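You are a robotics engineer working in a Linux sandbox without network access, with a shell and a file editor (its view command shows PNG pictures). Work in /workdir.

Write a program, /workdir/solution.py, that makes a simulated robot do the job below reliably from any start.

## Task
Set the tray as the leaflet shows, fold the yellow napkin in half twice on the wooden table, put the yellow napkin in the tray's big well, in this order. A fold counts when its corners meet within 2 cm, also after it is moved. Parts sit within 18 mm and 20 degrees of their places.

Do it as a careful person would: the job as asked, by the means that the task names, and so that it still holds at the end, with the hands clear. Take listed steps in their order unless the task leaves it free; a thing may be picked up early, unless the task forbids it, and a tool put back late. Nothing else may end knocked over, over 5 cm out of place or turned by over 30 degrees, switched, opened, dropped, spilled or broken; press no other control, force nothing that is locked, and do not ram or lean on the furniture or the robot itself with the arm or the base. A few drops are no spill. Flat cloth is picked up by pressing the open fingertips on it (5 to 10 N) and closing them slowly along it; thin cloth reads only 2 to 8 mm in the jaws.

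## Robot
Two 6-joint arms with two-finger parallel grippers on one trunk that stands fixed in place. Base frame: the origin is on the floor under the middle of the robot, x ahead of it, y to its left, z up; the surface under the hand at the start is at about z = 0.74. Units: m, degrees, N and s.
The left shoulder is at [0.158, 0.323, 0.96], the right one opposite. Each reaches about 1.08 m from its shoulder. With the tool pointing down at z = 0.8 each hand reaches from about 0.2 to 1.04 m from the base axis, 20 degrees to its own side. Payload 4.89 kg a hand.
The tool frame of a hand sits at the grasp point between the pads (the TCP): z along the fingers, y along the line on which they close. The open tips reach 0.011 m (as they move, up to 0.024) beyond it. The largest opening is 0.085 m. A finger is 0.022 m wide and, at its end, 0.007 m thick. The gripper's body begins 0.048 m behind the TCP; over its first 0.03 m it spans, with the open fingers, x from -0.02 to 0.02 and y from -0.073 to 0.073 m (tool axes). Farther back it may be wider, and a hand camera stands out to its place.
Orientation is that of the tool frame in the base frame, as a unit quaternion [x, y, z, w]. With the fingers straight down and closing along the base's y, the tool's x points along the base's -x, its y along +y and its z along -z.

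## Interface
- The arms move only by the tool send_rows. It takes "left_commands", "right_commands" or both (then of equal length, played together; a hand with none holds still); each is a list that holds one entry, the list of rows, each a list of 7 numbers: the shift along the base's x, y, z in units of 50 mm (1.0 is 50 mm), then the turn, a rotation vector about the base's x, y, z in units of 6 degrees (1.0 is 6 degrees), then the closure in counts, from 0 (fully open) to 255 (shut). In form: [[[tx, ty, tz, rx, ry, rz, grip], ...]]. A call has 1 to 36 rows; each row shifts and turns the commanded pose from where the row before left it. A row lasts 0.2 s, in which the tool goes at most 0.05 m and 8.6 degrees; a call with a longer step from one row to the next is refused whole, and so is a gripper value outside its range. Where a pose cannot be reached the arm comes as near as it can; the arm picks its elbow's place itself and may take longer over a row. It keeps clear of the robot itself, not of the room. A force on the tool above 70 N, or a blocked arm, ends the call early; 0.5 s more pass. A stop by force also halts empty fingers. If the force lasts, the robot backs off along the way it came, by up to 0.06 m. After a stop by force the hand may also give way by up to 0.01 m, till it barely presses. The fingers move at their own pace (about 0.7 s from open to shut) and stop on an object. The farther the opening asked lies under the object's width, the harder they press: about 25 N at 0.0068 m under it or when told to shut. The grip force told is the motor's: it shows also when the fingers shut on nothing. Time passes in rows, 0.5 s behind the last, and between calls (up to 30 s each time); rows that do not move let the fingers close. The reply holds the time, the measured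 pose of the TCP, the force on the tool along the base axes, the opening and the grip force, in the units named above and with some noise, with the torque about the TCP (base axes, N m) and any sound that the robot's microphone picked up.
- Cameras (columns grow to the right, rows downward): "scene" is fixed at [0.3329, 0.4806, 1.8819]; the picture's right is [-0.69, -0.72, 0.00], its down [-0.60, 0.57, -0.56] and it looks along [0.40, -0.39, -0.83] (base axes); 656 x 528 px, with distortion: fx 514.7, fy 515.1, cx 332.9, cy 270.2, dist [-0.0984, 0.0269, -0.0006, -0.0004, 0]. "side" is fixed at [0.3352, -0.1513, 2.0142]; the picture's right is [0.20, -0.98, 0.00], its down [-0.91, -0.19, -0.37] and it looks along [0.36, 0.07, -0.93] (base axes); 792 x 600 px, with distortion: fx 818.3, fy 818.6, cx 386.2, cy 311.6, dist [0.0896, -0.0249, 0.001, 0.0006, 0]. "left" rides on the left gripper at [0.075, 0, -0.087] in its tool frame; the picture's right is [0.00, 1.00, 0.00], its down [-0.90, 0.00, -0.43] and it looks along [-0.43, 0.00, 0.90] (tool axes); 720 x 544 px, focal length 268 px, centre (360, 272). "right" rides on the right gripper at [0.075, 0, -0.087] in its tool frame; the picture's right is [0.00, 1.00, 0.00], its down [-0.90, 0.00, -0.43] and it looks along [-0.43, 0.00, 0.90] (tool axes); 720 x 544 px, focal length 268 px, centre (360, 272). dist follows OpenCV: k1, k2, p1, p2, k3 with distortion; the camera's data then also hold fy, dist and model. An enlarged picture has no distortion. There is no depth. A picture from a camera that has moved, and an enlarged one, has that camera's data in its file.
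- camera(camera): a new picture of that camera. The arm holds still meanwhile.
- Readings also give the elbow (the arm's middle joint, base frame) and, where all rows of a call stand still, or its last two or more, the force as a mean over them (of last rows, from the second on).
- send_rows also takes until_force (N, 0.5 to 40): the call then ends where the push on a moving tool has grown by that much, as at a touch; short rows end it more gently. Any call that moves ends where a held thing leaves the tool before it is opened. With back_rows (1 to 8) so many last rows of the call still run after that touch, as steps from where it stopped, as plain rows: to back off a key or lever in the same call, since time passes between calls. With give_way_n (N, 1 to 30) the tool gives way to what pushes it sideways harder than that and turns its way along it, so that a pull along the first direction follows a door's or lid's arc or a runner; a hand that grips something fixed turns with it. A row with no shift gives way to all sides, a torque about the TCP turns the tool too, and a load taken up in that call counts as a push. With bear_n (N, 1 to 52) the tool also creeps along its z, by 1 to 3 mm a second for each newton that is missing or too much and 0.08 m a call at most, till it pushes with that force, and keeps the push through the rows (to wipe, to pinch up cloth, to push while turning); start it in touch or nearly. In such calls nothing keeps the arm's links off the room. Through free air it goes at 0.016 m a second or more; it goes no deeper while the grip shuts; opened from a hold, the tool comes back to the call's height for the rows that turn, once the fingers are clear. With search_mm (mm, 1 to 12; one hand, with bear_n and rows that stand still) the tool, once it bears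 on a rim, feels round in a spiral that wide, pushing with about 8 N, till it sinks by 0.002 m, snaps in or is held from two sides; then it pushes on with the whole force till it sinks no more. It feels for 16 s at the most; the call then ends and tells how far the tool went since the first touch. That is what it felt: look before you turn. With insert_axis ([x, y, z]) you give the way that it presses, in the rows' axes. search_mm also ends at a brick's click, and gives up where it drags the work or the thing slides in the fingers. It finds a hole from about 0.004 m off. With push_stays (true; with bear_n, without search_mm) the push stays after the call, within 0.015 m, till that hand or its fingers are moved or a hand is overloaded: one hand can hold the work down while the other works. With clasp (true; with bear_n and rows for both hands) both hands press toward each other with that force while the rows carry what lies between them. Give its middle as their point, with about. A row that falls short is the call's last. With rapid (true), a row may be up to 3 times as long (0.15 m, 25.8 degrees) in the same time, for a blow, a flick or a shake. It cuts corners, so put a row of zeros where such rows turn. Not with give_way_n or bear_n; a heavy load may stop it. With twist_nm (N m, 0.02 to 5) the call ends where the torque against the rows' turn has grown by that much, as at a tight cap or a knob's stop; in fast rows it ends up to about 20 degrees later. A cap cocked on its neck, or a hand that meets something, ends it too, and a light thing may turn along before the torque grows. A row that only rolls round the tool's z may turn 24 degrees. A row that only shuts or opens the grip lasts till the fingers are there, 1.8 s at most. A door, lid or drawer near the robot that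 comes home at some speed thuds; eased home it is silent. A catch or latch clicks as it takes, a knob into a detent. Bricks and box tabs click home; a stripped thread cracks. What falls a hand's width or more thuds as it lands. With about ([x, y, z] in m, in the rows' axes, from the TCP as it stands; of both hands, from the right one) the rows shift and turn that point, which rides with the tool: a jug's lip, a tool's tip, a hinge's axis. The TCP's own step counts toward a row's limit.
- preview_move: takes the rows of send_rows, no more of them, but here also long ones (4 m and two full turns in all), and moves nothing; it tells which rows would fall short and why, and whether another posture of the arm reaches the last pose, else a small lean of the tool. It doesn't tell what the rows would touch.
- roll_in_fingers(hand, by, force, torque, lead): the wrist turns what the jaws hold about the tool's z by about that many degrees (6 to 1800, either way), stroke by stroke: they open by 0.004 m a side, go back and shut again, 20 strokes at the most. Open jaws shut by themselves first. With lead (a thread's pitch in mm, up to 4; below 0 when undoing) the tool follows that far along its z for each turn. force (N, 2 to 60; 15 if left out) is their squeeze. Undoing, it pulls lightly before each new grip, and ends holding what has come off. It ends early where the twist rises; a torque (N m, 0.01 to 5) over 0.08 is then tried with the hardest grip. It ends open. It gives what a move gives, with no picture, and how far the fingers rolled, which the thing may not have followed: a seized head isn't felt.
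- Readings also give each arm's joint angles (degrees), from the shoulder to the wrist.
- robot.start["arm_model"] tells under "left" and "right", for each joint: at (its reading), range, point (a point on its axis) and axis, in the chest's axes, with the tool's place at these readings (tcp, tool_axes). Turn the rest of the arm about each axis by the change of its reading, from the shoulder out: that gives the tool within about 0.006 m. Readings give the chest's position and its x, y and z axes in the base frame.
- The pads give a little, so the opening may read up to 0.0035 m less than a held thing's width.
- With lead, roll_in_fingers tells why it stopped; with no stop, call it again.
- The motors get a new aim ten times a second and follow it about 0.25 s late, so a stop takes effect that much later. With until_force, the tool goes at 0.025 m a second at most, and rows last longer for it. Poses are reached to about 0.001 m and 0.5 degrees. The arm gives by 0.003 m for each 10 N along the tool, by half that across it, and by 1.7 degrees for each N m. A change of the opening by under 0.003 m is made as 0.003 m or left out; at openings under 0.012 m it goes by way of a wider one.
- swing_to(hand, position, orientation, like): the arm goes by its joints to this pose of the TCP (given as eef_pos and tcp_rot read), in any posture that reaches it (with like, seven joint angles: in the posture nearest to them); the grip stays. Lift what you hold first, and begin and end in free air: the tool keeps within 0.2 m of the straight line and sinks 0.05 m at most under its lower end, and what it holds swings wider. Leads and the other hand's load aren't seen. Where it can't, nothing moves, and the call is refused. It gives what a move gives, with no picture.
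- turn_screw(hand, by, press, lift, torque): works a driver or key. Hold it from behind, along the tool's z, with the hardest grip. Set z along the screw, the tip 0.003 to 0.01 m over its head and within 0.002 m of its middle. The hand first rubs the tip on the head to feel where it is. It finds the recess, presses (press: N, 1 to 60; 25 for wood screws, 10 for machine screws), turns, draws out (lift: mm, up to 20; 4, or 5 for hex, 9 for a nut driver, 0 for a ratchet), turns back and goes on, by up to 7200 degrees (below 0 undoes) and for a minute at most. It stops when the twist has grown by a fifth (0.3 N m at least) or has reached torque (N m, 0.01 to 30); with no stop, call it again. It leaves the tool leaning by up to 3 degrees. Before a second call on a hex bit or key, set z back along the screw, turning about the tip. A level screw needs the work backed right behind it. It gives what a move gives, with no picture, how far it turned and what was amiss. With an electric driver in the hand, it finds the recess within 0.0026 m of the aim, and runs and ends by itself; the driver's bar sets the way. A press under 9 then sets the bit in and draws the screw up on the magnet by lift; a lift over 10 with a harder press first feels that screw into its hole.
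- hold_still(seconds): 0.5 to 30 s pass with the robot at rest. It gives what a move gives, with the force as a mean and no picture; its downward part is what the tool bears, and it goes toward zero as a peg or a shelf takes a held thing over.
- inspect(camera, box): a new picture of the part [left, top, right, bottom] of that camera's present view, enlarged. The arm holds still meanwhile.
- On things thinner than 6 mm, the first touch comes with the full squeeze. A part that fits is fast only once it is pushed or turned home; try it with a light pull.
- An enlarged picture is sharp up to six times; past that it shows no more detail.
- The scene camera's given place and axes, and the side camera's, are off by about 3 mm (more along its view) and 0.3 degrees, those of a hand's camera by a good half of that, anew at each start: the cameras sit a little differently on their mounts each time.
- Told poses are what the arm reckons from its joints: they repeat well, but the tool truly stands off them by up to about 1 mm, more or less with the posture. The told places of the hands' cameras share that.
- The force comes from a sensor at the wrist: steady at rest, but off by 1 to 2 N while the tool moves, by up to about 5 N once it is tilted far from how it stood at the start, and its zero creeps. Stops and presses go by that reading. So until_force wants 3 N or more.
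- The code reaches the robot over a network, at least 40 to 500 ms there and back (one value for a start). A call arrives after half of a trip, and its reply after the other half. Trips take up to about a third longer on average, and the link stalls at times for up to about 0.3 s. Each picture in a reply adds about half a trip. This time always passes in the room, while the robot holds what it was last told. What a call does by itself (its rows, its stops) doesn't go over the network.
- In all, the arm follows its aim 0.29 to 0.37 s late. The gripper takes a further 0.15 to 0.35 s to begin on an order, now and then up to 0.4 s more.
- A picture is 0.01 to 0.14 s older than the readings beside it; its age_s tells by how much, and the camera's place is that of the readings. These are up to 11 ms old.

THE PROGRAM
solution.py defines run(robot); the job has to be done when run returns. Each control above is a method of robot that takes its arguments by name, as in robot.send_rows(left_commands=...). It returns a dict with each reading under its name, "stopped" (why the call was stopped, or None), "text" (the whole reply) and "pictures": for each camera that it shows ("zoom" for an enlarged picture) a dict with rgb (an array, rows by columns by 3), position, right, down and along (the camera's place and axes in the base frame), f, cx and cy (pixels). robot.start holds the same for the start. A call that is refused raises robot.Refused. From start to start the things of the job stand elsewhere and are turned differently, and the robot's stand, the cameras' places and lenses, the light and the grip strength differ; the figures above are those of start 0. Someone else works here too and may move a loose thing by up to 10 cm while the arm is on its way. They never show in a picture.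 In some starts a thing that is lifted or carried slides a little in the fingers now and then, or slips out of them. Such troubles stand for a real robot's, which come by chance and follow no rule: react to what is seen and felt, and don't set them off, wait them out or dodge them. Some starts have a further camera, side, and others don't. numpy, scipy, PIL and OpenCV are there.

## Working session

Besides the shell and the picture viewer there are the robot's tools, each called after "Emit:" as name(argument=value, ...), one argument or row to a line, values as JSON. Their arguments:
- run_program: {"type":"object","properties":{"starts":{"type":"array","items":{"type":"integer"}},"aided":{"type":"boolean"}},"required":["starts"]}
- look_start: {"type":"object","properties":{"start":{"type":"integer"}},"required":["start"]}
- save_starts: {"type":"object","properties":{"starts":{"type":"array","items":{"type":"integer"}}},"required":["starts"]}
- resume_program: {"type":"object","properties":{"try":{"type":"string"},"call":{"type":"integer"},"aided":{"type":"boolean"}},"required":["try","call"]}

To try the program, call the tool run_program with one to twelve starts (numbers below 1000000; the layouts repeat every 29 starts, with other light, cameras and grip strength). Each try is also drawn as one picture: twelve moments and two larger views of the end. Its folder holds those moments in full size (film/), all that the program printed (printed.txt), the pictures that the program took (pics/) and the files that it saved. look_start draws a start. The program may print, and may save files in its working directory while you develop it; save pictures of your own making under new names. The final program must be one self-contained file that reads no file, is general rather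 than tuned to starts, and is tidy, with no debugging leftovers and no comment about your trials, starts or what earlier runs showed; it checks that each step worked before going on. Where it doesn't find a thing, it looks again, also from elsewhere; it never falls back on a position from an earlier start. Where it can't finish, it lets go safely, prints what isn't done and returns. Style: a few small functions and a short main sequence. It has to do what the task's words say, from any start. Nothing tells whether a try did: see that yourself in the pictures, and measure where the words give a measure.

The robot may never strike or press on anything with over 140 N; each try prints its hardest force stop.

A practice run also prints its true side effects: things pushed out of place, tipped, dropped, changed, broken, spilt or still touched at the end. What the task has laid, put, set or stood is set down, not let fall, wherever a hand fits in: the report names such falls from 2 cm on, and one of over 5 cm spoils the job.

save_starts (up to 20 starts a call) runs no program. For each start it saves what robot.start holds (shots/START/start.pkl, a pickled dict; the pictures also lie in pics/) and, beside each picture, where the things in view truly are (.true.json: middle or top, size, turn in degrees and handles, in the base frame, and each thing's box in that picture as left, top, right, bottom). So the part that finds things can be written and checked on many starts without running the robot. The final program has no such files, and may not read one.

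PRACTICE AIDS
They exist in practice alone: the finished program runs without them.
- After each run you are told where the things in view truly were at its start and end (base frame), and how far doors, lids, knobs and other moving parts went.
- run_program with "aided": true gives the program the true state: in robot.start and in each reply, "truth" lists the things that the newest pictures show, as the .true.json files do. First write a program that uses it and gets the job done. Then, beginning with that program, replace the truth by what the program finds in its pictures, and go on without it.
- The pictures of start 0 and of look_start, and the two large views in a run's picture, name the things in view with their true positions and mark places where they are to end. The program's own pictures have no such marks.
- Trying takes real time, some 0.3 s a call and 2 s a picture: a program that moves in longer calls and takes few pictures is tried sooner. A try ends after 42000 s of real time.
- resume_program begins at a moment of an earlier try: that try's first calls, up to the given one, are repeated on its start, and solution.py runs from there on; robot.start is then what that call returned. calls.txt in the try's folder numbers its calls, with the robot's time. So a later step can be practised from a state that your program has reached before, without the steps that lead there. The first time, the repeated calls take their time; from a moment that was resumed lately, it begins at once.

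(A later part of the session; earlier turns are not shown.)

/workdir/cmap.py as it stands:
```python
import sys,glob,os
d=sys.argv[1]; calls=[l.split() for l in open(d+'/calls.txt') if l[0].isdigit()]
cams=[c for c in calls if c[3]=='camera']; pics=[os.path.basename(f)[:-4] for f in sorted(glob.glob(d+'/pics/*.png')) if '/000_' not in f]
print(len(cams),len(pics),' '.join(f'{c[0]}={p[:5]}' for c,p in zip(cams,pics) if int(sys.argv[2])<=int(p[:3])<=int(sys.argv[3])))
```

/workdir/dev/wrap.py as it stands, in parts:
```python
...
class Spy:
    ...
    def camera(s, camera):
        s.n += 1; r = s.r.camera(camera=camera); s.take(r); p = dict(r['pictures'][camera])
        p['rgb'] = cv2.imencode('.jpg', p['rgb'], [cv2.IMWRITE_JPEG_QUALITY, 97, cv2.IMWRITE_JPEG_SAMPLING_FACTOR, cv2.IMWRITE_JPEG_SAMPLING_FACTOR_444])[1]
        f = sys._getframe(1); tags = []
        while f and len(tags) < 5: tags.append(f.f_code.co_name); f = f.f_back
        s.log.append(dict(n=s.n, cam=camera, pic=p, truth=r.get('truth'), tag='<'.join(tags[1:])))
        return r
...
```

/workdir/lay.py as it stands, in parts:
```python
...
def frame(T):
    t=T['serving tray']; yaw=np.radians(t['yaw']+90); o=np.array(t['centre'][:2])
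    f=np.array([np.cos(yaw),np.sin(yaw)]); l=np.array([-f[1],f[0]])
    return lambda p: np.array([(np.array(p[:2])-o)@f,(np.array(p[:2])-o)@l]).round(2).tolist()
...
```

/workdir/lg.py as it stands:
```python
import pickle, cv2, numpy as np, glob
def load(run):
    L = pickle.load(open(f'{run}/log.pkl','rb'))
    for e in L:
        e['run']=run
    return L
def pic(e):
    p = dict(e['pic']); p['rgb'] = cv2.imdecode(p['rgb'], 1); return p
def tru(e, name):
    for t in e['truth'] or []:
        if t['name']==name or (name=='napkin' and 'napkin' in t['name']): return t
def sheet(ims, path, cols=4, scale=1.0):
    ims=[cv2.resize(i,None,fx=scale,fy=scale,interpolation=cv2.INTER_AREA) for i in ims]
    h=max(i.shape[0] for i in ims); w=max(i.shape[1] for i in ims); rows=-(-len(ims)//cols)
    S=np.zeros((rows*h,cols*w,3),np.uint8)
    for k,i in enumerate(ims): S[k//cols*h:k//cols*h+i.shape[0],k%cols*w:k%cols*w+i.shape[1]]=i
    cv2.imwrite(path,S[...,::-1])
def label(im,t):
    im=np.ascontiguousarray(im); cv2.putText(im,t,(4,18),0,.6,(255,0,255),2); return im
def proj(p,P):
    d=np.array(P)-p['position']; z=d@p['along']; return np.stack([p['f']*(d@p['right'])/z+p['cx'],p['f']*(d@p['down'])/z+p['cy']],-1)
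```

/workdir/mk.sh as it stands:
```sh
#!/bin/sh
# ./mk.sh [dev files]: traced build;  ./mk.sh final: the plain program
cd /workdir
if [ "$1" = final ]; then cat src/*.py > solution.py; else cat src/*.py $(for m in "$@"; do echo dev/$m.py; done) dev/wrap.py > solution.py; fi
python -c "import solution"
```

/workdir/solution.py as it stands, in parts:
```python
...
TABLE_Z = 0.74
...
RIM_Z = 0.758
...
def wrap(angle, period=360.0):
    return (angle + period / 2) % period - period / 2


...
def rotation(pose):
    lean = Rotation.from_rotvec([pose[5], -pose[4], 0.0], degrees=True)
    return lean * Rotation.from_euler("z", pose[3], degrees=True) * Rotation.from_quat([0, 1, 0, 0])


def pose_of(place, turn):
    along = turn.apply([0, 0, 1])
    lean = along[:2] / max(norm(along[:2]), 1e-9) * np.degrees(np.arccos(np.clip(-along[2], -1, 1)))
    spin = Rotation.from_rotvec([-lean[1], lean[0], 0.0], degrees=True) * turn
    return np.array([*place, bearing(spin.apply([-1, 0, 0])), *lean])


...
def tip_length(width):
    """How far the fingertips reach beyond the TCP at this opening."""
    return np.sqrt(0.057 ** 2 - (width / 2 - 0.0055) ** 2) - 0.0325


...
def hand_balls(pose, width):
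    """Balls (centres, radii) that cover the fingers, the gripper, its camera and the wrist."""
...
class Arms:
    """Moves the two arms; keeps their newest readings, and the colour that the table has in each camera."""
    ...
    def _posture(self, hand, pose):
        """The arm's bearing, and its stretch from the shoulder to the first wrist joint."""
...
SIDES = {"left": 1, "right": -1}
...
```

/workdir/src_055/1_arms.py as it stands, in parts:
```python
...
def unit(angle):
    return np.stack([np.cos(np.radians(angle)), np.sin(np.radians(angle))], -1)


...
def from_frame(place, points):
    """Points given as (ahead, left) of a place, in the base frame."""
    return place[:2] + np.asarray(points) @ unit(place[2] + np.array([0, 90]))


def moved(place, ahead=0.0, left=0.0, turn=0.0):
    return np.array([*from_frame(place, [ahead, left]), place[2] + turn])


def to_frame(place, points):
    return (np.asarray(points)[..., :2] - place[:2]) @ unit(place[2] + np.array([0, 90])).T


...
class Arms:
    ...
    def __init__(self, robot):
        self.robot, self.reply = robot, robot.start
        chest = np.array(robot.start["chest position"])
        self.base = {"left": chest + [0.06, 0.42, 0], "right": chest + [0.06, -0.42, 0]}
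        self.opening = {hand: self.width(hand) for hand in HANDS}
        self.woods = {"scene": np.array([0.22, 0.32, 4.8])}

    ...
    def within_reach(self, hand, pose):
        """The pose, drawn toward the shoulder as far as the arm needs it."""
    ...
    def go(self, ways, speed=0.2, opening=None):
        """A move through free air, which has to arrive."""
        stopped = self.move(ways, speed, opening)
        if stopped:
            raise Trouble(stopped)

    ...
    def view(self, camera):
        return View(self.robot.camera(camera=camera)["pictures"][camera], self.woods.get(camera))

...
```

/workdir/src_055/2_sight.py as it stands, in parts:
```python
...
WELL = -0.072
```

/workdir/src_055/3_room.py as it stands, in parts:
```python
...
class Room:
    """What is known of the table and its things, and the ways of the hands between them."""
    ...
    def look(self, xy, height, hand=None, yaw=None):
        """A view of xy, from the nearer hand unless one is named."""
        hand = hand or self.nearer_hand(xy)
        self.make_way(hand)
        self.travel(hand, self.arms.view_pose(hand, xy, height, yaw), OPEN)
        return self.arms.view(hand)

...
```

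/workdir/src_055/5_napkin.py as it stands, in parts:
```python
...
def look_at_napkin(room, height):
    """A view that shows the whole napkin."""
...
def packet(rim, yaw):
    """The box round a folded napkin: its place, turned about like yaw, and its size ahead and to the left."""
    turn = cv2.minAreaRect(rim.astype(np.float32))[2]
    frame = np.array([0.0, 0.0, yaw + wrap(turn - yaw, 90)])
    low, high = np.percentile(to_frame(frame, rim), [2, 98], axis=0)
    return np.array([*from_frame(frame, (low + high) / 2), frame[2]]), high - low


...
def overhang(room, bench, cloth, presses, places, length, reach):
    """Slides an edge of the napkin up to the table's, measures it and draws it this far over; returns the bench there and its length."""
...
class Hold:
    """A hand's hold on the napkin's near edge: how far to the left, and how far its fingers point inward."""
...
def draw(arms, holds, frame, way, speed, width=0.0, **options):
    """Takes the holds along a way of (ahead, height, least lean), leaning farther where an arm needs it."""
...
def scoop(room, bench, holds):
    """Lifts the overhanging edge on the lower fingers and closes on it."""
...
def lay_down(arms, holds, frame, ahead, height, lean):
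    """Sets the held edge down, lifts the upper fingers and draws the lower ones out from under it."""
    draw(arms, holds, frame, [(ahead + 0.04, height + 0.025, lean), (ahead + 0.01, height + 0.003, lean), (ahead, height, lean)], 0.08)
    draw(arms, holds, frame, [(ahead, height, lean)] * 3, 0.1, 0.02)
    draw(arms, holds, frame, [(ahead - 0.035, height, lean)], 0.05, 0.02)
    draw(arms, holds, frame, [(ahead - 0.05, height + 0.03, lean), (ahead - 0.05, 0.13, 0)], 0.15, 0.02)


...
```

```bash
cd /workdir && cat dev/wrap.py; for f in runs/017_start13/solution.py runs/021_start13/solution.py dev/napkin_026.py runs/028_start9/solution.py runs/032_start18/solution.py final_041.py; do echo "#### $f"; awk '/^def lay_in_well/{p=1;print;next} p&&/^def /{exit} p' $f; done; cat dev/rest11.py; tail -62 runs/056_start1035/calls.txt | cut -c1-110 | head -30
```

```text
import pickle, time, traceback, sys
NAMES = dict(saucer='small saucer', glass='small pudding glass', pot='crumb pot', rest='spoon rest', lid='crumb pot lid', spoon='red sundae spoon')
class Spy:
    def __init__(s, robot):
        s.r, s.start, s.Refused, s.log, s.T, s.n, s.t = robot, robot.start, robot.Refused, [], {}, 0, 0
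        s.f = open('trace.txt', 'w'); s.take(robot.start)
    def take(s, r):
        for t in r.get('truth', []): s.T[t['name']] = t
    def say(s, *a): print(f'[{s.n} {s.t}]', *a, file=s.f, flush=True)
    def send_rows(s, **k):
        s.n += 1; r = s.r.send_rows(**k); s.t = r['time_s']
        if r['stopped'] and 'as much as was asked' not in r['stopped']: s.say('STOP', r['stopped'])
        for l in r['text'].split('\n'):
            if 'out of reach' in l or 'sound' in l or 'heard' in l: s.say(l)
        s.text = r['text']
        if r['stopped']: s.last = r['text'].split('\n')
        return r
    def camera(s, camera):
        s.n += 1; r = s.r.camera(camera=camera); s.take(r); p = dict(r['pictures'][camera])
        p['rgb'] = cv2.imencode('.jpg', p['rgb'], [cv2.IMWRITE_JPEG_QUALITY, 97, cv2.IMWRITE_JPEG_SAMPLING_FACTOR, cv2.IMWRITE_JPEG_SAMPLING_FACTOR_444])[1]
        f = sys._getframe(1); tags = []
        while f and len(tags) < 5: tags.append(f.f_code.co_name); f = f.f_back
        s.log.append(dict(n=s.n, cam=camera, pic=p, truth=r.get('truth'), tag='<'.join(tags[1:])))
        return r
    def __getattr__(s, k): s.n += 1; return getattr(s.r, k)
def terr(name, place):
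    t = SPY.T.get(NAMES[name])
    if t is None or place is None: return 'none'
    c = np.array(t['centre'][:2]) - (.028 * unit(t['yaw']) if name == 'spoon' else 0); per = PARTS[name].shape.period
    return f"err {norm(c - place[:2]) * 1000:.1f}" + (f"/{wrap(t['yaw'] - place[2], per):.0f}" if per else '') + f" foot {t['foot_top_z'][0]} tilt {t['tilt']}"
gs = lambda g: g and f'{g.name} {g.hand} {g.turn} {g.pitch} {g.roll}'
def traced(f, fmt):
    def g(*a, **k):
        r = f(*a, **k); SPY.say(f.__name__, fmt(r, *a)); return r
    return g
sighted = traced(sighted, lambda r, room, view, name, place, foot: f"{name} {terr(name, r)} shift {0 if r is None else norm(r[:2] - place[:2]) * 1000:.1f} score {room.parts[name].shape.refine([view], place if r is None else r, foot)[1]:.2f} foot {foot:.3f}")
pick = traced(pick, lambda r, room, grip: f"{gs(grip)} {r} width {room.arms.width(grip.hand)}")
carry = traced(carry, lambda r, room, grip, aim, foot: f"{grip.name} to {aim.round(3).tolist()} {foot} true {SPY.T.get(NAMES[grip.name], {}).get('centre')} tilt {SPY.T.get(NAMES[grip.name], {}).get('tilt')}")
direct_plan0 = direct_plan
relay_plan = traced(relay_plan, lambda r, room, name: f"{gs(r[0])} {r[1]}")
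Room.survey = traced(Room.survey, lambda r, room: f"tray {room.tray.round(3)} table {to_frame(room.tray, room.table).round(3)} {room.table[2] - room.tray[2]:.1f} leaflet {to_frame(room.tray, room.leaflet).round(3)} " + ' '.join(n + ' ' + terr(n, p).split(' foot')[0] for n, p in room.places.items()))
slide_free = traced(slide_free, lambda r, room, name: f'{name} {room.places[name].round(3)}')
Room.seek = traced(Room.seek, lambda r, room, name, *a: f'{name} state {[p is room.parts[name] for p in [PARTS[name], *TOPPLED.get(name, [])]].index(True)} foot {room.feet[name]} {terr(name, room.places[name])}')
job = run; AIDED = [False]
def run(robot):
    global SPY
    AIDED[0] = 'truth' in robot.start
    SPY = Spy(robot); t0 = time.time()
    try: job(SPY)
    except Exception: SPY.say(traceback.format_exc()); print('CRASH', traceback.format_exc()[-300:])
    finally: SPY.say('real', round(time.time() - t0)); pickle.dump(SPY.log, open('log.pkl', 'wb'))
seat = traced(seat, lambda r, arms, hand, pose, rec: f"{((arms.pose(hand) - pose)[:3] * 1000).round(1)}")
def ntruth(room=None):
    t = next((t for k, t in SPY.T.items() if 'napkin' in k and 'own_corners' in t), None)
    if t is None: return ''
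    C = np.array(t['own_corners']); d = lambda i, j: round(norm(C[i] - C[j]) * 1000)
    return f"C {(np.c_[to_frame(ROOM[0].table, C), C[:, 2] - .74] * 1000).round().astype(int).tolist()} 03:{d(0,3)} 12:{d(1,2)} 01:{d(0,1)} 32:{d(3,2)} 02:{d(0,2)} 13:{d(1,3)} top {t['top_z']}"
ROOM = []
_ri = Room.__init__
def _init(self, robot): _ri(self, robot); ROOM.append(self)
Room.__init__ = _init
tf = lambda p: [*(to_frame(ROOM[0].table, p) * 1000).round().astype(int).tolist(), round(wrap(p[2] - ROOM[0].table[2]))]
def short():
    t = next((t for k, t in SPY.T.items() if 'napkin' in k and 'own_corners' in t), None)
    if t is None: return ''
    C = np.array(t['own_corners']); return str((np.c_[to_frame(ROOM[0].table, C), C[:, 2] - .74] * 1000).round().astype(int).tolist())
if 'look_at_napkin' in globals():
    look_at_napkin = traced(look_at_napkin, lambda r, room, *a: f'{folds_in(room, r.rim)} {tf(packet(r.rim, room.tray[2])[0])} {(packet(r.rim, room.tray[2])[1] * 1000).round().astype(int).tolist()} {cv2.contourArea(r.rim.astype(np.float32)) / packet(r.rim, room.tray[2])[1].prod():.2f} ' + ntruth())
    Cloth.corners = traced(Cloth.corners, lambda r, *a: ' '.join(f'{tf(p)}:{s:.2f}' for p, s in r))
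    def dbg(room, hand, tag=''):
        v = room.arms.view(hand); SPY.say(tag, short(), [round(room.arms.width(h) * 1000, 1) for h in HANDS]); return v
    slide = traced(slide, lambda r, room, rim, presses, places: f'{"".join(h[0] for h in presses)} {tf(places[0])} {tf(places[-1])}')
    lies_flat = traced(lies_flat, lambda r, *a: f'{r}')
    felt_edge = traced(felt_edge, lambda r, room, e: f"{to_frame(e, r)[0] * 1000:.1f} true {[round(to_frame(np.array([*t['top'][:2], t['yaw'] + 90]), r)[0] * 1000, 1) for k, t in SPY.T.items() if 'table' in k]} {[l for l in SPY.last if 'ft_force' in l]}")
    workplace = traced(workplace, lambda r, room: f'{tf(r)}')
    near_edge = traced(near_edge, lambda r, *a: (f'{tf(r[0])} {r[1] * 1000:.0f} ' if r else 'NONE ') + short())
    scoop = traced(scoop, lambda r, room, bench, holds: dbg(room, holds[-1].hand, 'held') if AIDED[0] else 0)
    _lg = Room.let_go
    def _let_go(room): SPY.say('RETRY', sys.exc_info()[1], [round(room.arms.width(h) * 1000, 1) for h in HANDS], short(), '\n   ', ' | '.join(l for l in SPY.text.split('\n') if 'joint' in l or 'eef' in l or 'tcp' in l or ':' not in l or len(l) > 70)); _lg(room)
    Room.let_go = _let_go
#### runs/017_start13/solution.py
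def lay_in_well(room, place, size):
    """Lifts the folded napkin by its four corners and lays it out along the diagonal of the big well."""
    arms, inward = room.arms, room.tray[2] + 45
    pinch = Pinch("right", from_frame(place, -size / 2), place[2] + 45, place[2] - 45, 0, 0.016, 0.05)
    if not pinch_up(room, [pinch]):
        raise Trouble("the folded napkin was not caught")
    well = from_frame(room.tray, [-0.072, 0])
    way = [(pinch.edge + 0.09 * unit(pinch.inward), 0.08), (pinch.edge + 0.1 * unit(pinch.inward), 0.22)]
    way += [(well + ahead * unit(inward), height + 0.005)
            for ahead, height in ((0.1, 0.22), (0.11, 0.185), (0.06, 0.14), (-0.04, 0.05), (-0.07, 0.015), (-0.07, 0.008))]
    arms.go({"right": [fingertips(arms, "right", xy, height, inward - 90) for xy, height in way]}, 0.12)
    let_go(arms, ["right"], inward + 180, 0.0)
    return well

TILT = 0
#### runs/021_start13/solution.py
def lay_in_well(room, place, size):
    """Lifts the folded napkin by its four corners and lays it out along the diagonal of the big well."""
    arms, inward = room.arms, room.tray[2] + 45
    pinch = Pinch("right", from_frame(place, -size / 2), place[2] + 45, place[2] - 45, 0, 0.016, 0.05)
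    if not pinch_up(room, [pinch]):
        raise Trouble("the folded napkin was not caught")
    well = from_frame(room.tray, [-0.072, 0])
    way = [(pinch.edge + 0.09 * unit(pinch.inward), 0.08), (pinch.edge + 0.1 * unit(pinch.inward), 0.22)]
    way += [(well + ahead * unit(inward), height + 0.005)
            for ahead, height in ((0.1, 0.22), (0.11, 0.185), (0.06, 0.14), (-0.04, 0.05), (-0.07, 0.015), (-0.07, 0.008))]
    arms.go({"right": [fingertips(arms, "right", xy, height, inward - 90) for xy, height in way]}, 0.12)
    let_go(arms, ["right"], inward + 180, 0.0)
    return well

#### dev/napkin_026.py
def lay_in_well(room, bench, view, rim):
    """Lifts the folded napkin by its four corners and lays it out along the diagonal of the big well."""
    arms, (place, size) = room.arms, packet(rim, bench[2])
    slide(room, rim, {"right": (0.05 - size[0] / 2, 0)}, [place, moved(bench, size[0] / 2 - OVERHANG - 0.003)])
    hold = Hold("right", INSET - size[1] / 2, 20)
    scoop(room, bench, [hold])
    draw(arms, [hold], bench, [(0.01, 0.04, 70), (0.05, 0.12, 40)], 0.12)
    hold.splay -= 45
    draw(arms, [hold], bench, [(0.08, 0.23, 0)], 0.12)
    hold.left, well = 0.0, moved(room.tray, WELL, 0, -45)
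    draw(arms, [hold], well, [(0.09, 0.23, 0)], 0.15)
    draw(arms, [hold], well, [(0.1, 0.19, 0), (0.06, 0.145, 15)], 0.1)
    lay_down(arms, [hold], well, -0.082, 0.02, 40)
    room.napkin = well[:2]


#### runs/028_start9/solution.py
def lay_in_well(room, bench, cloth):
    """Lifts the folded napkin by its four corners and lays it out along the diagonal of the big well."""
    arms, (place, size) = room.arms, packet(cloth.rim, bench[2])
    follow_tray(room, room.look(room.tray[:2], 0.36, "right"))
    bench, length = overhang(room, bench, cloth, {"right": (0.05, 0)}, [moved(place, -size[0] / 2)], size[1], 0.028)
    hold = Hold("right", 0.026 - length / 2, 20)
    scoop(room, bench, [hold])
    draw(arms, [hold], bench, [(0.01, 0.04, 70), (0.05, 0.12, 40)], 0.12)
    hold.splay -= 45
    draw(arms, [hold], bench, [(0.08, 0.23, 0)], 0.12)
    hold.left, well = 0.0, moved(room.tray, WELL, 0, -45)
    draw(arms, [hold], well, [(0.1, 0.23, 0)], 0.15)
    draw(arms, [hold], well, [(0.11, 0.18, 0), (0.07, 0.137, 15)], 0.1)
    lay_down(arms, [hold], well, -0.072, 0.02, 40)
    room.napkin = well[:2]


#### runs/032_start18/solution.py
def lay_in_well(room, bench, cloth):
    """Lifts the folded napkin by its four corners and lays it out along the diagonal of the big well."""
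    arms, (place, size) = room.arms, packet(cloth.rim, bench[2])
    follow_tray(room, room.look(room.tray[:2], 0.36, "right"))
    bench, length = overhang(room, bench, cloth, {"right": (0.05, 0)}, [moved(place, -size[0] / 2)], size[1], 0.024)
    hold = Hold("right", 0.026 - length / 2, 20)
    scoop(room, bench, [hold])
    draw(arms, [hold], bench, [(0.01, 0.04, 70), (0.05, 0.12, 40)], 0.12)
    hold.splay -= 45
    draw(arms, [hold], bench, [(0.08, 0.23, 0)], 0.12)
    hold.left, well = 0.0, moved(room.tray, WELL, 0, -45)
    draw(arms, [hold], well, [(0.1, 0.23, 0)], 0.15)
    draw(arms, [hold], well, [(0.11, 0.18, 0), (0.07, 0.137, 15)], 0.1)
    lay_down(arms, [hold], well, -0.072, 0.02, 40)
    room.napkin = well[:2]


#### final_041.py
def lay_in_well(room, bench, cloth):
    """Lifts the folded napkin by its four corners and lays it out along the diagonal of the big well."""
    arms, (place, size) = room.arms, packet(cloth.rim, bench[2])
    follow_tray(room, room.look(room.tray[:2], 0.36, "right"))
    bench, length = overhang(room, bench, cloth, {"right": (0.05, 0)}, [moved(place, -size[0] / 2)], size[1], 0.024)
    hold = Hold("right", 0.026 - length / 2, 20)
    scoop(room, bench, [hold])
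    draw(arms, [hold], bench, [(0.01, 0.04, 70), (0.05, 0.12, 40)], 0.12)
    hold.splay -= 45
    draw(arms, [hold], bench, [(0.08, 0.23, 0)], 0.12)
    hold.left, well = 0.01, moved(room.tray, WELL, 0, -45)
    draw(arms, [hold], well, [(0.1, 0.23, 0)], 0.15)
    draw(arms, [hold], well, [(0.11, 0.18, 0), (0.07, 0.137, 15)], 0.1)
    lay_down(arms, [hold], well, -0.072, 0.02, 40)
    room.napkin = well[:2]




def run(robot):
    room = Room(robot)
    room.survey()
    set_part(room, "rest")
    print(room.places["rest"])
318 636.2 s send_rows
319 639.4 s send_rows
320 642.0 s send_rows
321 643.4 s send_rows
322 647.1 s send_rows
323 651.9 s send_rows
324 652.1 s camera
325 652.5 s camera
326 656.1 s send_rows
327 660.4 s send_rows
328 665.2 s send_rows
329 665.4 s camera
330 665.8 s camera
331 669.5 s send_rows
332 673.7 s send_rows
333 678.5 s send_rows
334 678.7 s camera
335 679.1 s camera
336 682.8 s send_rows
337 687.1 s send_rows
338 691.9 s send_rows
339 692.1 s camera
340 692.5 s camera
341 696.2 s send_rows
342 700.4 s send_rows
343 705.4 s send_rows
344 705.6 s camera
345 706.0 s camera
346 709.1 s send_rows
347 710.5 s send_rows
```

View /workdir/runs/056_start1038/film.png

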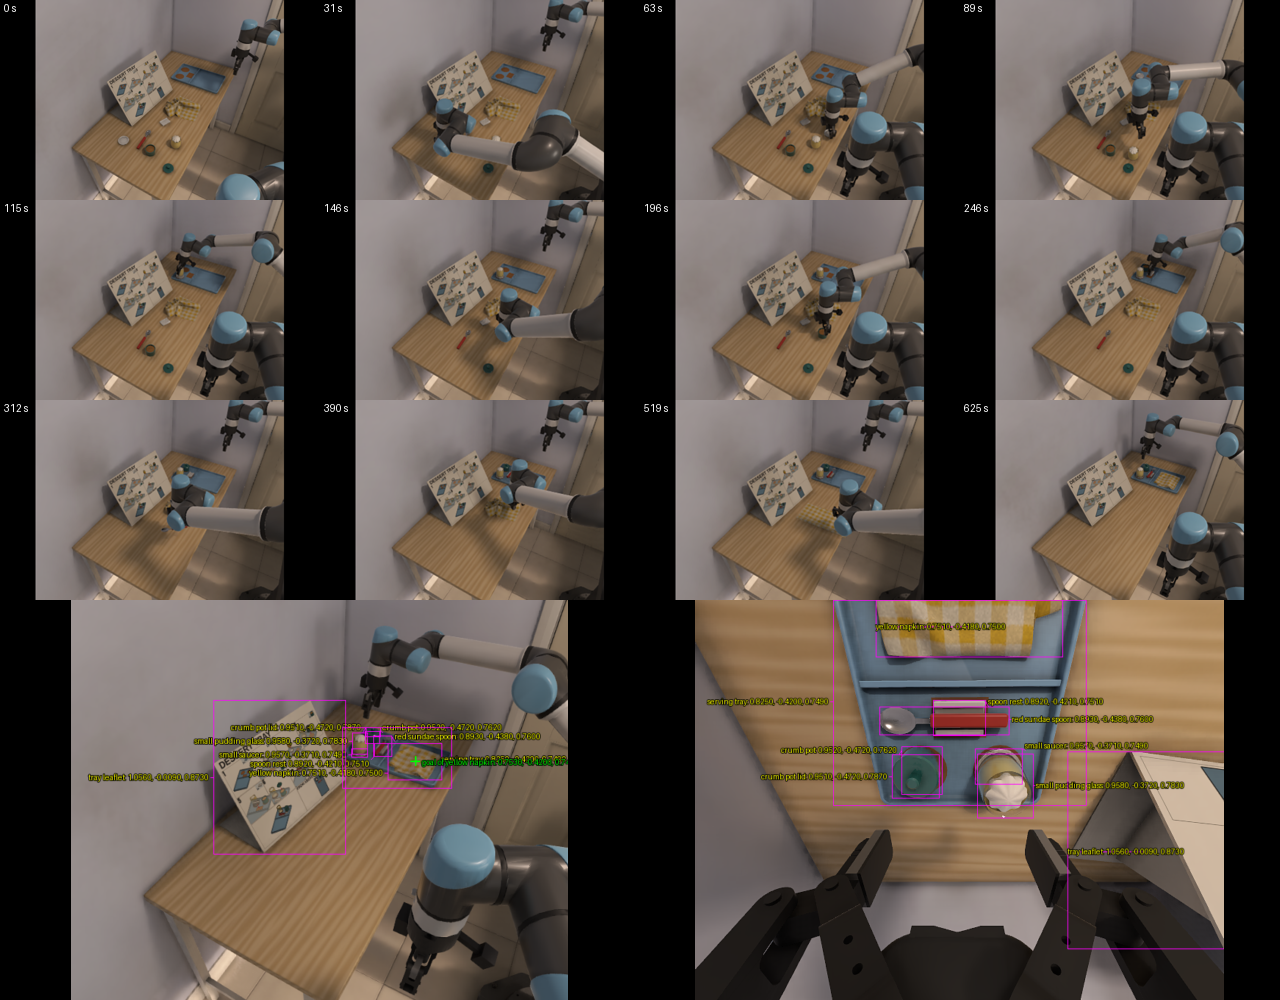

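```bash
cd /workdir && python cmap.py runs/056_start1038 300 350; python cmap.py runs/056_start1035 390 430; python cmap.py runs/056_start1020 395 440; python cmap.py runs/056_start1029 265 310; python cmap.py runs/055_start1030 300 345; cat runs/056_start1038/pics/000_scene.json
cat > dev/w1.py <<'E'


def setup(robot):
    import json
    room = Room.__new__(Room); start = robot.start
    if "chest position" not in start: start["chest position"] = [0, 0, 0.96]
    room.__init__(robot)
    r = robot.camera(camera="scene"); T = {t['name']: t for t in r['truth']}
    room.tray = np.array([*T['serving tray']['centre'][:2], T['serving tray']['yaw'] + 90])
    tb = T['wooden table']; room.table = moved(np.array([*tb['top'][:2], tb['yaw'] + 90]), -0.2875)
    room.leaflet = moved(room.table, 0.42, 0.06)
    n = next(t for k, t in T.items() if 'napkin' in k); room.napkin = np.array(n['centre'][:2])
    bench = moved(room.table, 0, to_frame(room.table, room.napkin)[1])
    return room, bench, r['pictures']['scene']


def snap(robot, scene, point, half=45):
    d = np.array(point) - scene['position']; z = d @ scene['along']
    u, v = scene['f'] * (d @ scene['right']) / z + scene['cx'], scene['f'] * (d @ scene['down']) / z + scene['cy']
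    robot.inspect(camera="scene", box=[int(u - 1.3 * half), int(v - half), int(u + 1.3 * half), int(v + half)])


def run(robot):
    room, bench, scene = setup(robot); arms = room.arms
    cloth = look_at_napkin(room, 0.24)
    place, size = packet(cloth.rim, bench[2])
    bench, length = overhang(room, bench, cloth, {"right": (0.05, 0)}, [moved(place, -size[0] / 2)], size[1], 0.024)
    hold = Hold("right", 0.026 - length / 2, 20)
    scoop(room, bench, [hold])
    draw(arms, [hold], bench, [(0.01, 0.04, 70), (0.05, 0.12, 40)], 0.12)
    hold.splay -= 45
    draw(arms, [hold], bench, [(0.08, 0.23, 0)], 0.12)
    hold.left, well = 0.01, moved(room.tray, WELL, 0, -45)
    draw(arms, [hold], well, [(0.1, 0.23, 0)], 0.15)
    eye = np.array([*from_frame(room.tray, [WELL - 0.06, 0.3]), 0.84, -80, *(45 * unit(-80))])
    arms.go({"left": [arms.within_reach("left", eye)]}, 0.2)
    arms.view("left")
    for point in [(0.11, 0.18, 0), (0.07, 0.137, 15), (0.036, 0.106, 23), (0.002, 0.076, 32), (-0.032, 0.045, 40)]:
        draw(arms, [hold], well, [point], 0.1)
        arms.view("left")
    lay_down(arms, [hold], well, -0.072, 0.02, 40)
    arms.view("left")
    room.look(well[:2], 0.24, "right", room.table[2])
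E
./mk.sh w1
```

```text
86 86 263=306_l 264=307_r 271=315_l 274=318_r 276=320_r 280=325_r 296=342_r 298=344_r
109 109 344=392_l 345=393_r 352=400_l 355=403_r 357=406_r 361=410_r 377=427_r 379=429_r
103 103 349=397_l 350=398_r 357=406_l 360=409_r 362=411_r 366=415_r 382=432_r 384=434_r
73 73 226=266_l 227=267_r 234=275_l 237=278_r 239=280_r 243=284_r 259=302_r 261=304_r
83 83 262=304_l 263=305_r 270=312_l 273=316_r 275=318_r 279=322_r 295=339_r 297=341_r
{"position": [0.4429, 0.8266, 1.6976], "right": [-0.872, -0.4895, 0.0], "down": [-0.3367, 0.5998, -0.7259], "along": [0.3553, -0.633, -0.6878], "f": 557.4, "cx": 332.9, "cy": 270.2, "fy": 557.8, "dist": [-0.0984, 0.0269, -0.0006, -0.0004, 0], "model": "radial", "age_s": 0.046}
```

Emit:
resume_program(
  try="056_start1038",
  call=271,
  aided=true,
)

```text
start 1038: the program ran to its end; ended at 594 s after 15 calls; force stops 0; side effects: none; picture: runs/057_start1038/film.png
truly, at the start (base frame, m): small saucer middle [0.97, 0.319, 0.745], turned 33.0 degrees; small pudding glass middle [0.705, 0.204, 0.774], turned 121.0 degrees; crumb pot middle [0.802, 0.308, 0.757], turned 116.0 degrees; spoon rest middle [0.836, 0.087, 0.746], turned -114.0 degrees; crumb pot lid middle [0.674, 0.348, 0.753], turned -89.0 degrees; red sundae spoon middle [0.876, 0.256, 0.746], turned -86.0 degrees; yellow napkin middle [0.815, -0.061, 0.755], its own corners [[0.838, -0.031, 0.741], [0.907, -0.075, 0.759], [0.859, -0.174, 0.744], [0.682, -0.004, 0.741]], 34% lying open; wooden table top [0.898, -0.095, 0.74], turned -90.0 degrees; tray's big well top [0.753, -0.42, 0.745], turned -90.0 degrees; serving tray middle [0.825, -0.42, 0.749], turned -90.0 degrees
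truly, at the end (base frame, m): small saucer middle [0.957, -0.371, 0.749], turned -41.0 degrees; small pudding glass middle [0.958, -0.372, 0.783], turned 30.0 degrees; crumb pot middle [0.952, -0.472, 0.762], turned 97.0 degrees; spoon rest middle [0.892, -0.421, 0.751], turned -90.0 degrees; crumb pot lid middle [0.951, -0.472, 0.787], turned -134.0 degrees; red sundae spoon middle [0.893, -0.438, 0.76], turned -90.0 degrees; yellow napkin middle [0.666, 0.012, 0.742], its own corners [[0.592, -0.065, 0.743], [0.589, -0.064, 0.742], [0.594, -0.068, 0.74], [0.594, -0.058, 0.744]], 26% lying open; wooden table top [0.898, -0.095, 0.74], turned -90.0 degrees; tray's big well top [0.753, -0.42, 0.745], turned -90.0 degrees; serving tray middle [0.825, -0.42, 0.749], turned -90.0 degrees
CRASH _force=12)
         ^^^^^^^^^^^^^^^^^^^^^^^^^^^^^
  File "solution.py", line 1198, in draw
    raise Trouble(stopped)
<run_path>.Trouble: stopped in row 7 (right hand): the force on the tool changed by as much as was asked; the commanded pose now lies on the row's line, as far along as the tool got
```

```bash
cd /workdir && grep -h felt_edge runs/04*/trace.txt | cut -c1-70 | head; cat runs/057_start1038/trace.txt | head -8 | cut -c1-200; grep -h -A12 '"wooden table"' shots/*/pics/*scene.true.json 2>/dev/null | head -20 | tr -d '\n ' | cut -c1-400
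```

```text
[35 579.5] felt_edge -1.1 true [np.float64(-298.1)] ['left_ft_force: [
[42 594.2] felt_edge -1.1 true [np.float64(-298.1)] ['left_ft_force: [
[3 563.7] look_at_napkin 2 [89, 109, 0] [158, 160] 0.99 C [[13, 32, 3], [10, 33, 2], [15, 29, 1], [15, 38, 4]] 03:6 12:6 01:3 32:9 02:4 13:7 top 0.755
[9 578.8] slide r [10, 109, 0] [25, 108, 0]
[10 578.8] near_edge [26, 107, 0] 152 [[25, 32, 3], [23, 32, 2], [27, 28, 1], [28, 38, 4]]
[15 594.2] Traceback (most recent call last):
  File "solution.py", line 1450, in run
    try: job(SPY)
         ~~~^^^^^
  File "solution.py", line 1385, in run
{"time_s":0.0,"things":[{"name":"smallsaucer","centre":[0.862,0.045,0.745],"size":[0.06,0.06,0.009],"yaw":106.0,"tilt":0,"foot_top_z":[0.74,0.749],"box":[303,288,326,309]},{"name":"smallpuddingglass","centre":[0.929,0.396,0.774],"size":[0.056,0.056,0.068],"yaw":19.0,"tilt":0,"foot_top_z":[0.74,0.808],"box":[170,347,199,378]},{"name":"crumbpot","centre":[0.743,0.264,0.757],"size":[0.054,0.054,0.035
```

```bash
cd /workdir && sed -i 's/-0.2875)/-0.298)/' dev/w1.py && ./mk.sh w1
```

```text
(no output)
```

Emit:
resume_program(
  try="056_start1038",
  call=271,
  aided=true,
)

```text
start 1038: the program ran to its end; ended at 639 s after 40 calls; force stops 0; side effects: none; picture: runs/058_start1038/film.png
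truly, at the start (base frame, m): small saucer middle [0.97, 0.319, 0.745], turned 33.0 degrees; small pudding glass middle [0.705, 0.204, 0.774], turned 121.0 degrees; crumb pot middle [0.802, 0.308, 0.757], turned 116.0 degrees; spoon rest middle [0.836, 0.087, 0.746], turned -114.0 degrees; crumb pot lid middle [0.674, 0.348, 0.753], turned -89.0 degrees; red sundae spoon middle [0.876, 0.256, 0.746], turned -86.0 degrees; yellow napkin middle [0.815, -0.061, 0.755], its own corners [[0.838, -0.031, 0.741], [0.907, -0.075, 0.759], [0.859, -0.174, 0.744], [0.682, -0.004, 0.741]], 34% lying open; wooden table top [0.898, -0.095, 0.74], turned -90.0 degrees; tray's big well top [0.753, -0.42, 0.745], turned -90.0 degrees; serving tray middle [0.825, -0.42, 0.749], turned -90.0 degrees
truly, at the end (base frame, m): small saucer middle [0.957, -0.371, 0.749], turned -41.0 degrees; small pudding glass middle [0.958, -0.372, 0.783], turned 30.0 degrees; crumb pot middle [0.952, -0.472, 0.762], turned 97.0 degrees; spoon rest middle [0.892, -0.421, 0.751], turned -90.0 degrees; crumb pot lid middle [0.951, -0.472, 0.787], turned -134.0 degrees; red sundae spoon middle [0.893, -0.438, 0.76], turned -90.0 degrees; yellow napkin middle [0.752, -0.419, 0.749], its own corners [[0.683, -0.344, 0.748], [0.683, -0.34, 0.747], [0.677, -0.343, 0.746], [0.69, -0.348, 0.749]], 25% lying open; wooden table top [0.898, -0.095, 0.74], turned -90.0 degrees; tray's big well top [0.753, -0.42, 0.745], turned -90.0 degrees; serving tray middle [0.825, -0.42, 0.749], turned -90.0 degrees
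```

```bash
cd /workdir && cat > wv.py <<'E'
import sys,glob
from lg import *
d=sorted(glob.glob('runs/*'))[-1]; L=load(d)[-8:]
sheet([label(pic(e)['rgb'][60:400,140:580].copy(),str(e['n'])) for e in L],'pics/a.png',4,0.9)
E
python wv.py
```

```text
(no output)
```

View /workdir/pics/a.png

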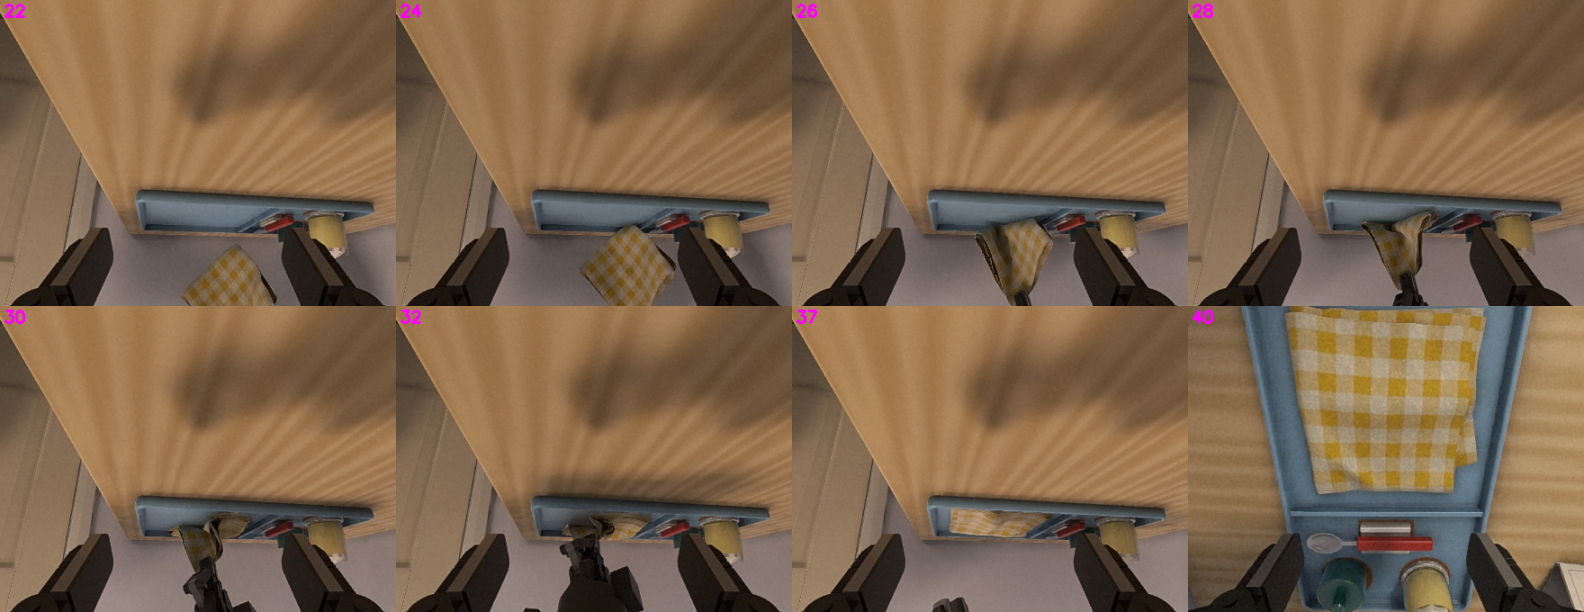

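```bash
cd /workdir && python - <<'E'
s=open('dev/w1.py').read()
a=s.index('    draw(arms, [hold], well, [(0.1, 0.23, 0)], 0.15)'); 
s=s[:a]+'''    draw(arms, [hold], well, [(0.125, 0.23, 0)], 0.15)
    eye = np.array([*from_frame(room.tray, [WELL - 0.06, 0.3]), 0.84, -80, *(55 * unit(-80))])
    arms.go({"left": [arms.within_reach("left", eye)]}, 0.2)
    arms.view("left")
    for point in [(0.115, 0.19, 10), (0.08, 0.175, 20), (0.035, 0.148, 30), (-0.01, 0.105, 40), (-0.04, 0.06, 45)]:
        draw(arms, [hold], well, [point], 0.1)
        arms.view("left")
    lay_down(arms, [hold], well, -0.072, 0.02, 40)
    arms.view("left")
    room.look(well[:2], 0.3, "right", room.table[2])
'''
open('dev/w1.py','w').write(s)
E
./mk.sh w1
```

```text
(no output)
```

Emit:
resume_program(
  try="056_start1038",
  call=271,
  aided=true,
)

```text
start 1038: the program ran to its end; ended at 637 s after 40 calls; force stops 0; side effects: none; picture: runs/059_start1038/film.png
truly, at the start (base frame, m): small saucer middle [0.97, 0.319, 0.745], turned 33.0 degrees; small pudding glass middle [0.705, 0.204, 0.774], turned 121.0 degrees; crumb pot middle [0.802, 0.308, 0.757], turned 116.0 degrees; spoon rest middle [0.836, 0.087, 0.746], turned -114.0 degrees; crumb pot lid middle [0.674, 0.348, 0.753], turned -89.0 degrees; red sundae spoon middle [0.876, 0.256, 0.746], turned -86.0 degrees; yellow napkin middle [0.815, -0.061, 0.755], its own corners [[0.838, -0.031, 0.741], [0.907, -0.075, 0.759], [0.859, -0.174, 0.744], [0.682, -0.004, 0.741]], 34% lying open; wooden table top [0.898, -0.095, 0.74], turned -90.0 degrees; tray's big well top [0.753, -0.42, 0.745], turned -90.0 degrees; serving tray middle [0.825, -0.42, 0.749], turned -90.0 degrees
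truly, at the end (base frame, m): small saucer middle [0.957, -0.371, 0.749], turned -41.0 degrees; small pudding glass middle [0.958, -0.372, 0.783], turned 30.0 degrees; crumb pot middle [0.952, -0.472, 0.762], turned 97.0 degrees; spoon rest middle [0.892, -0.421, 0.751], turned -90.0 degrees; crumb pot lid middle [0.951, -0.472, 0.787], turned -134.0 degrees; red sundae spoon middle [0.893, -0.438, 0.76], turned -90.0 degrees; yellow napkin middle [0.748, -0.417, 0.754], its own corners [[0.68, -0.35, 0.748], [0.68, -0.347, 0.747], [0.677, -0.346, 0.746], [0.686, -0.353, 0.75]], 23% lying open; wooden table top [0.898, -0.095, 0.74], turned -90.0 degrees; tray's big well top [0.753, -0.42, 0.745], turned -90.0 degrees; serving tray middle [0.825, -0.42, 0.749], turned -90.0 degrees
```

```bash
cd /workdir && python wv.py
```

```text
(no output)
```

View /workdir/pics/a.png

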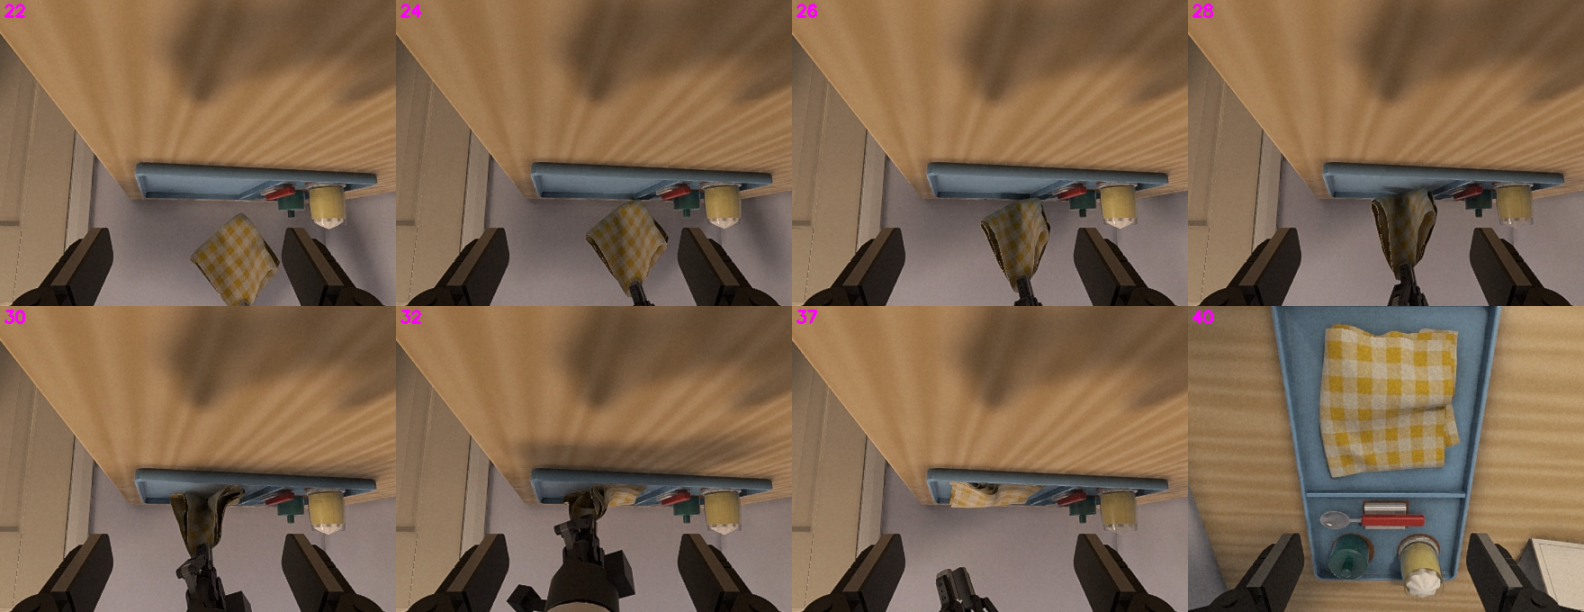

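```bash
cd /workdir && python - <<'E'
import re
from edit1 import *
import inspect; print(inspect.getsource(sub))
E
cat > rh.py <<'E'
import numpy as np, solution as S
from solution import *
class R: start={"chest position":[0,0,0.96],"left_gripper_width":.085,"right_gripper_width":.085}
arms=Arms(R)
def pose(hand,left,splay,frame,ahead,height,lean,width=0,flip=False):
    side=SIDES[hand]; facing=-side if flip else side
    turn=Rotation.from_euler("xyz",[-splay*side,-lean,frame[2]],degrees=True)*rotation([0,0,0,-90*facing,0,0])
    tip=turn.apply([0,-facing*width/2,tip_length(width)])
    return pose_of([*from_frame(frame,[ahead,left]),TABLE_Z+height]-tip,turn)
for tray in ([0.875,-0.42,0],[0.825,-0.42,0],[0.825,-0.32,0]):
    tray=np.array(tray); well=moved(tray,WELL)
    for splay in (20,30,40,50):
        out=[]
        for a,h in ((0.07,0.19),(0.06,0.13),(-0.02,0.045),(-0.058,0.02)):
            ok=[l for l in range(0,61,5) if arms._posture('left',pose('left',0.058,splay,well,a,h,l,0,True))[1]<0.806]
            l=ok[0] if ok else 60; p=pose('left',0.058,splay,well,a,h,l,0,True); pan,st=arms._posture('left',p)
            out.append(f'{ok[0] if ok else None}({st:.3f},{wrap(p[3]-pan):.0f})')
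        cl=[]
        for l in (20,30,40):
            g=[]
            for a in (-0.058,-0.075,-0.093):
                c,r=hand_balls(pose('left',0.058,splay,well,a,0.02,l,0.02,True),0.02)
                ah,lf=to_frame(tray,c).T; o=np.maximum(abs(ah)-0.178,abs(lf)-0.108); d=np.maximum(abs(o)-0.002,0)
                g.append((np.hypot(d,np.maximum(c[:,2]-RIM_Z,0))-r).min())
            cl.append(round(1000*min(g)))
        print(tray[:2],splay,out,cl)
E
python rh.py; python - <<'E'
import pickle,glob
s=pickle.load(open(glob.glob('/workdir/shots/*/start.pkl')[0],'rb'))
j=s['arm_model']['left']; j=j['joints'] if isinstance(j,dict) and 'joints' in j else j
print([x['range'] for x in j])
import json
T=set()
for f in glob.glob('/workdir/shots/*/pics/*scene.true.json'):
    for t in json.load(open(f))['things']:
        if t['name']=='serving tray': T.add((*t['centre'][:2],t['yaw']))
print(sorted(T))
E
```

```text
def sub(p, old, new):
    s=open(p).read(); assert s.count(old)==1,(p,old,s.count(old)); open(p,'w').write(s.replace(old,new))

[ 0.875 -0.42 ] 20 ['None(0.854,119)', 'None(0.849,120)', '45(0.806,125)', '30(0.799,127)'] [0, -2, -3]
[ 0.875 -0.42 ] 30 ['None(0.839,110)', 'None(0.835,111)', '30(0.804,120)', '15(0.805,123)'] [-1, -2, -3]
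[ 0.875 -0.42 ] 40 ['None(0.833,101)', 'None(0.830,102)', '25(0.800,116)', '10(0.799,121)'] [-1, -2, -3]
[ 0.875 -0.42 ] 50 ['None(0.837,92)', 'None(0.835,92)', '20(0.804,113)', '0(0.806,122)'] [-1, -2, -3]
[ 0.825 -0.42 ] 20 ['None(0.821,121)', 'None(0.817,122)', '25(0.799,128)', '15(0.795,129)'] [0, -2, -3]
[ 0.825 -0.42 ] 30 ['60(0.805,112)', '45(0.805,116)', '15(0.796,124)', '0(0.804,127)'] [-1, -2, -3]
[ 0.825 -0.42 ] 40 ['45(0.804,109)', '40(0.801,111)', '5(0.798,123)', '0(0.782,125)'] [-1, -2, -3]
[ 0.825 -0.42 ] 50 ['45(0.804,101)', '35(0.805,106)', '0(0.794,122)', '0(0.769,123)'] [-1, -2, -3]
[ 0.825 -0.32 ] 20 ['25(0.801,119)', '20(0.799,119)', '0(0.789,123)', '0(0.760,124)'] [0, -2, -3]
[ 0.825 -0.32 ] 30 ['20(0.793,115)', '10(0.804,116)', '0(0.763,120)', '0(0.733,122)'] [-1, -2, -3]
[ 0.825 -0.32 ] 40 ['10(0.800,113)', '5(0.797,114)', '0(0.741,118)', '0(0.712,119)'] [-1, -2, -3]
[ 0.825 -0.32 ] 50 ['5(0.796,112)', '0(0.793,114)', '0(0.728,116)', '0(0.700,117)'] [-1, -2, -3]Traceback (most recent call last):
  File "<stdin>", line 4, in <module>
TypeError: string indices must be integers, not 'str'
```

```bash
cd /workdir && python - <<'E'
s=open('dev/w1.py').read()
a=s.index('    hold = Hold("right"'); 
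s=s[:a]+'''    hold = Hold("right", -0.012, 0)
    scoop(room, bench, [hold])
    draw(arms, [hold], bench, [(0.01, 0.04, 70), (0.06, 0.1, 35), (0.11, 0.18, 0)], 0.12)
    well = moved(room.tray, WELL)
    draw(arms, [hold], well, [(0.08, 0.18, 0)], 0.15)
    eye = np.array([*from_frame(room.tray, [WELL - 0.1, 0.24]), 0.84, -70, *(55 * unit(-70))])
    arms.go({"left": [arms.within_reach("left", eye)]}, 0.2)
    arms.view("left")
    for point in [(0.08, 0.14, 5), (0.04, 0.105, 15), (0.0, 0.07, 30), (-0.045, 0.04, 40), (-0.06, 0.02, 40)]:
        draw(arms, [hold], well, [point], 0.1)
        arms.view("left")
    draw(arms, [hold], well, [(-0.06, 0.02, 40)] * 3, 0.1, 0.02)
    draw(arms, [hold], well, [(-0.088, 0.022, 40)], 0.05, 0.02)
    draw(arms, [hold], well, [(-0.105, 0.05, 40), (-0.11, 0.13, 0)], 0.15, 0.02)
    arms.view("left")
    room.look(well[:2], 0.3, "right", room.table[2])
'''
open('dev/w1.py','w').write(s)
E
./mk.sh w1; tail -1 runs/059_start1038/trace.txt
```

```text
[40 636.9] real 493
```

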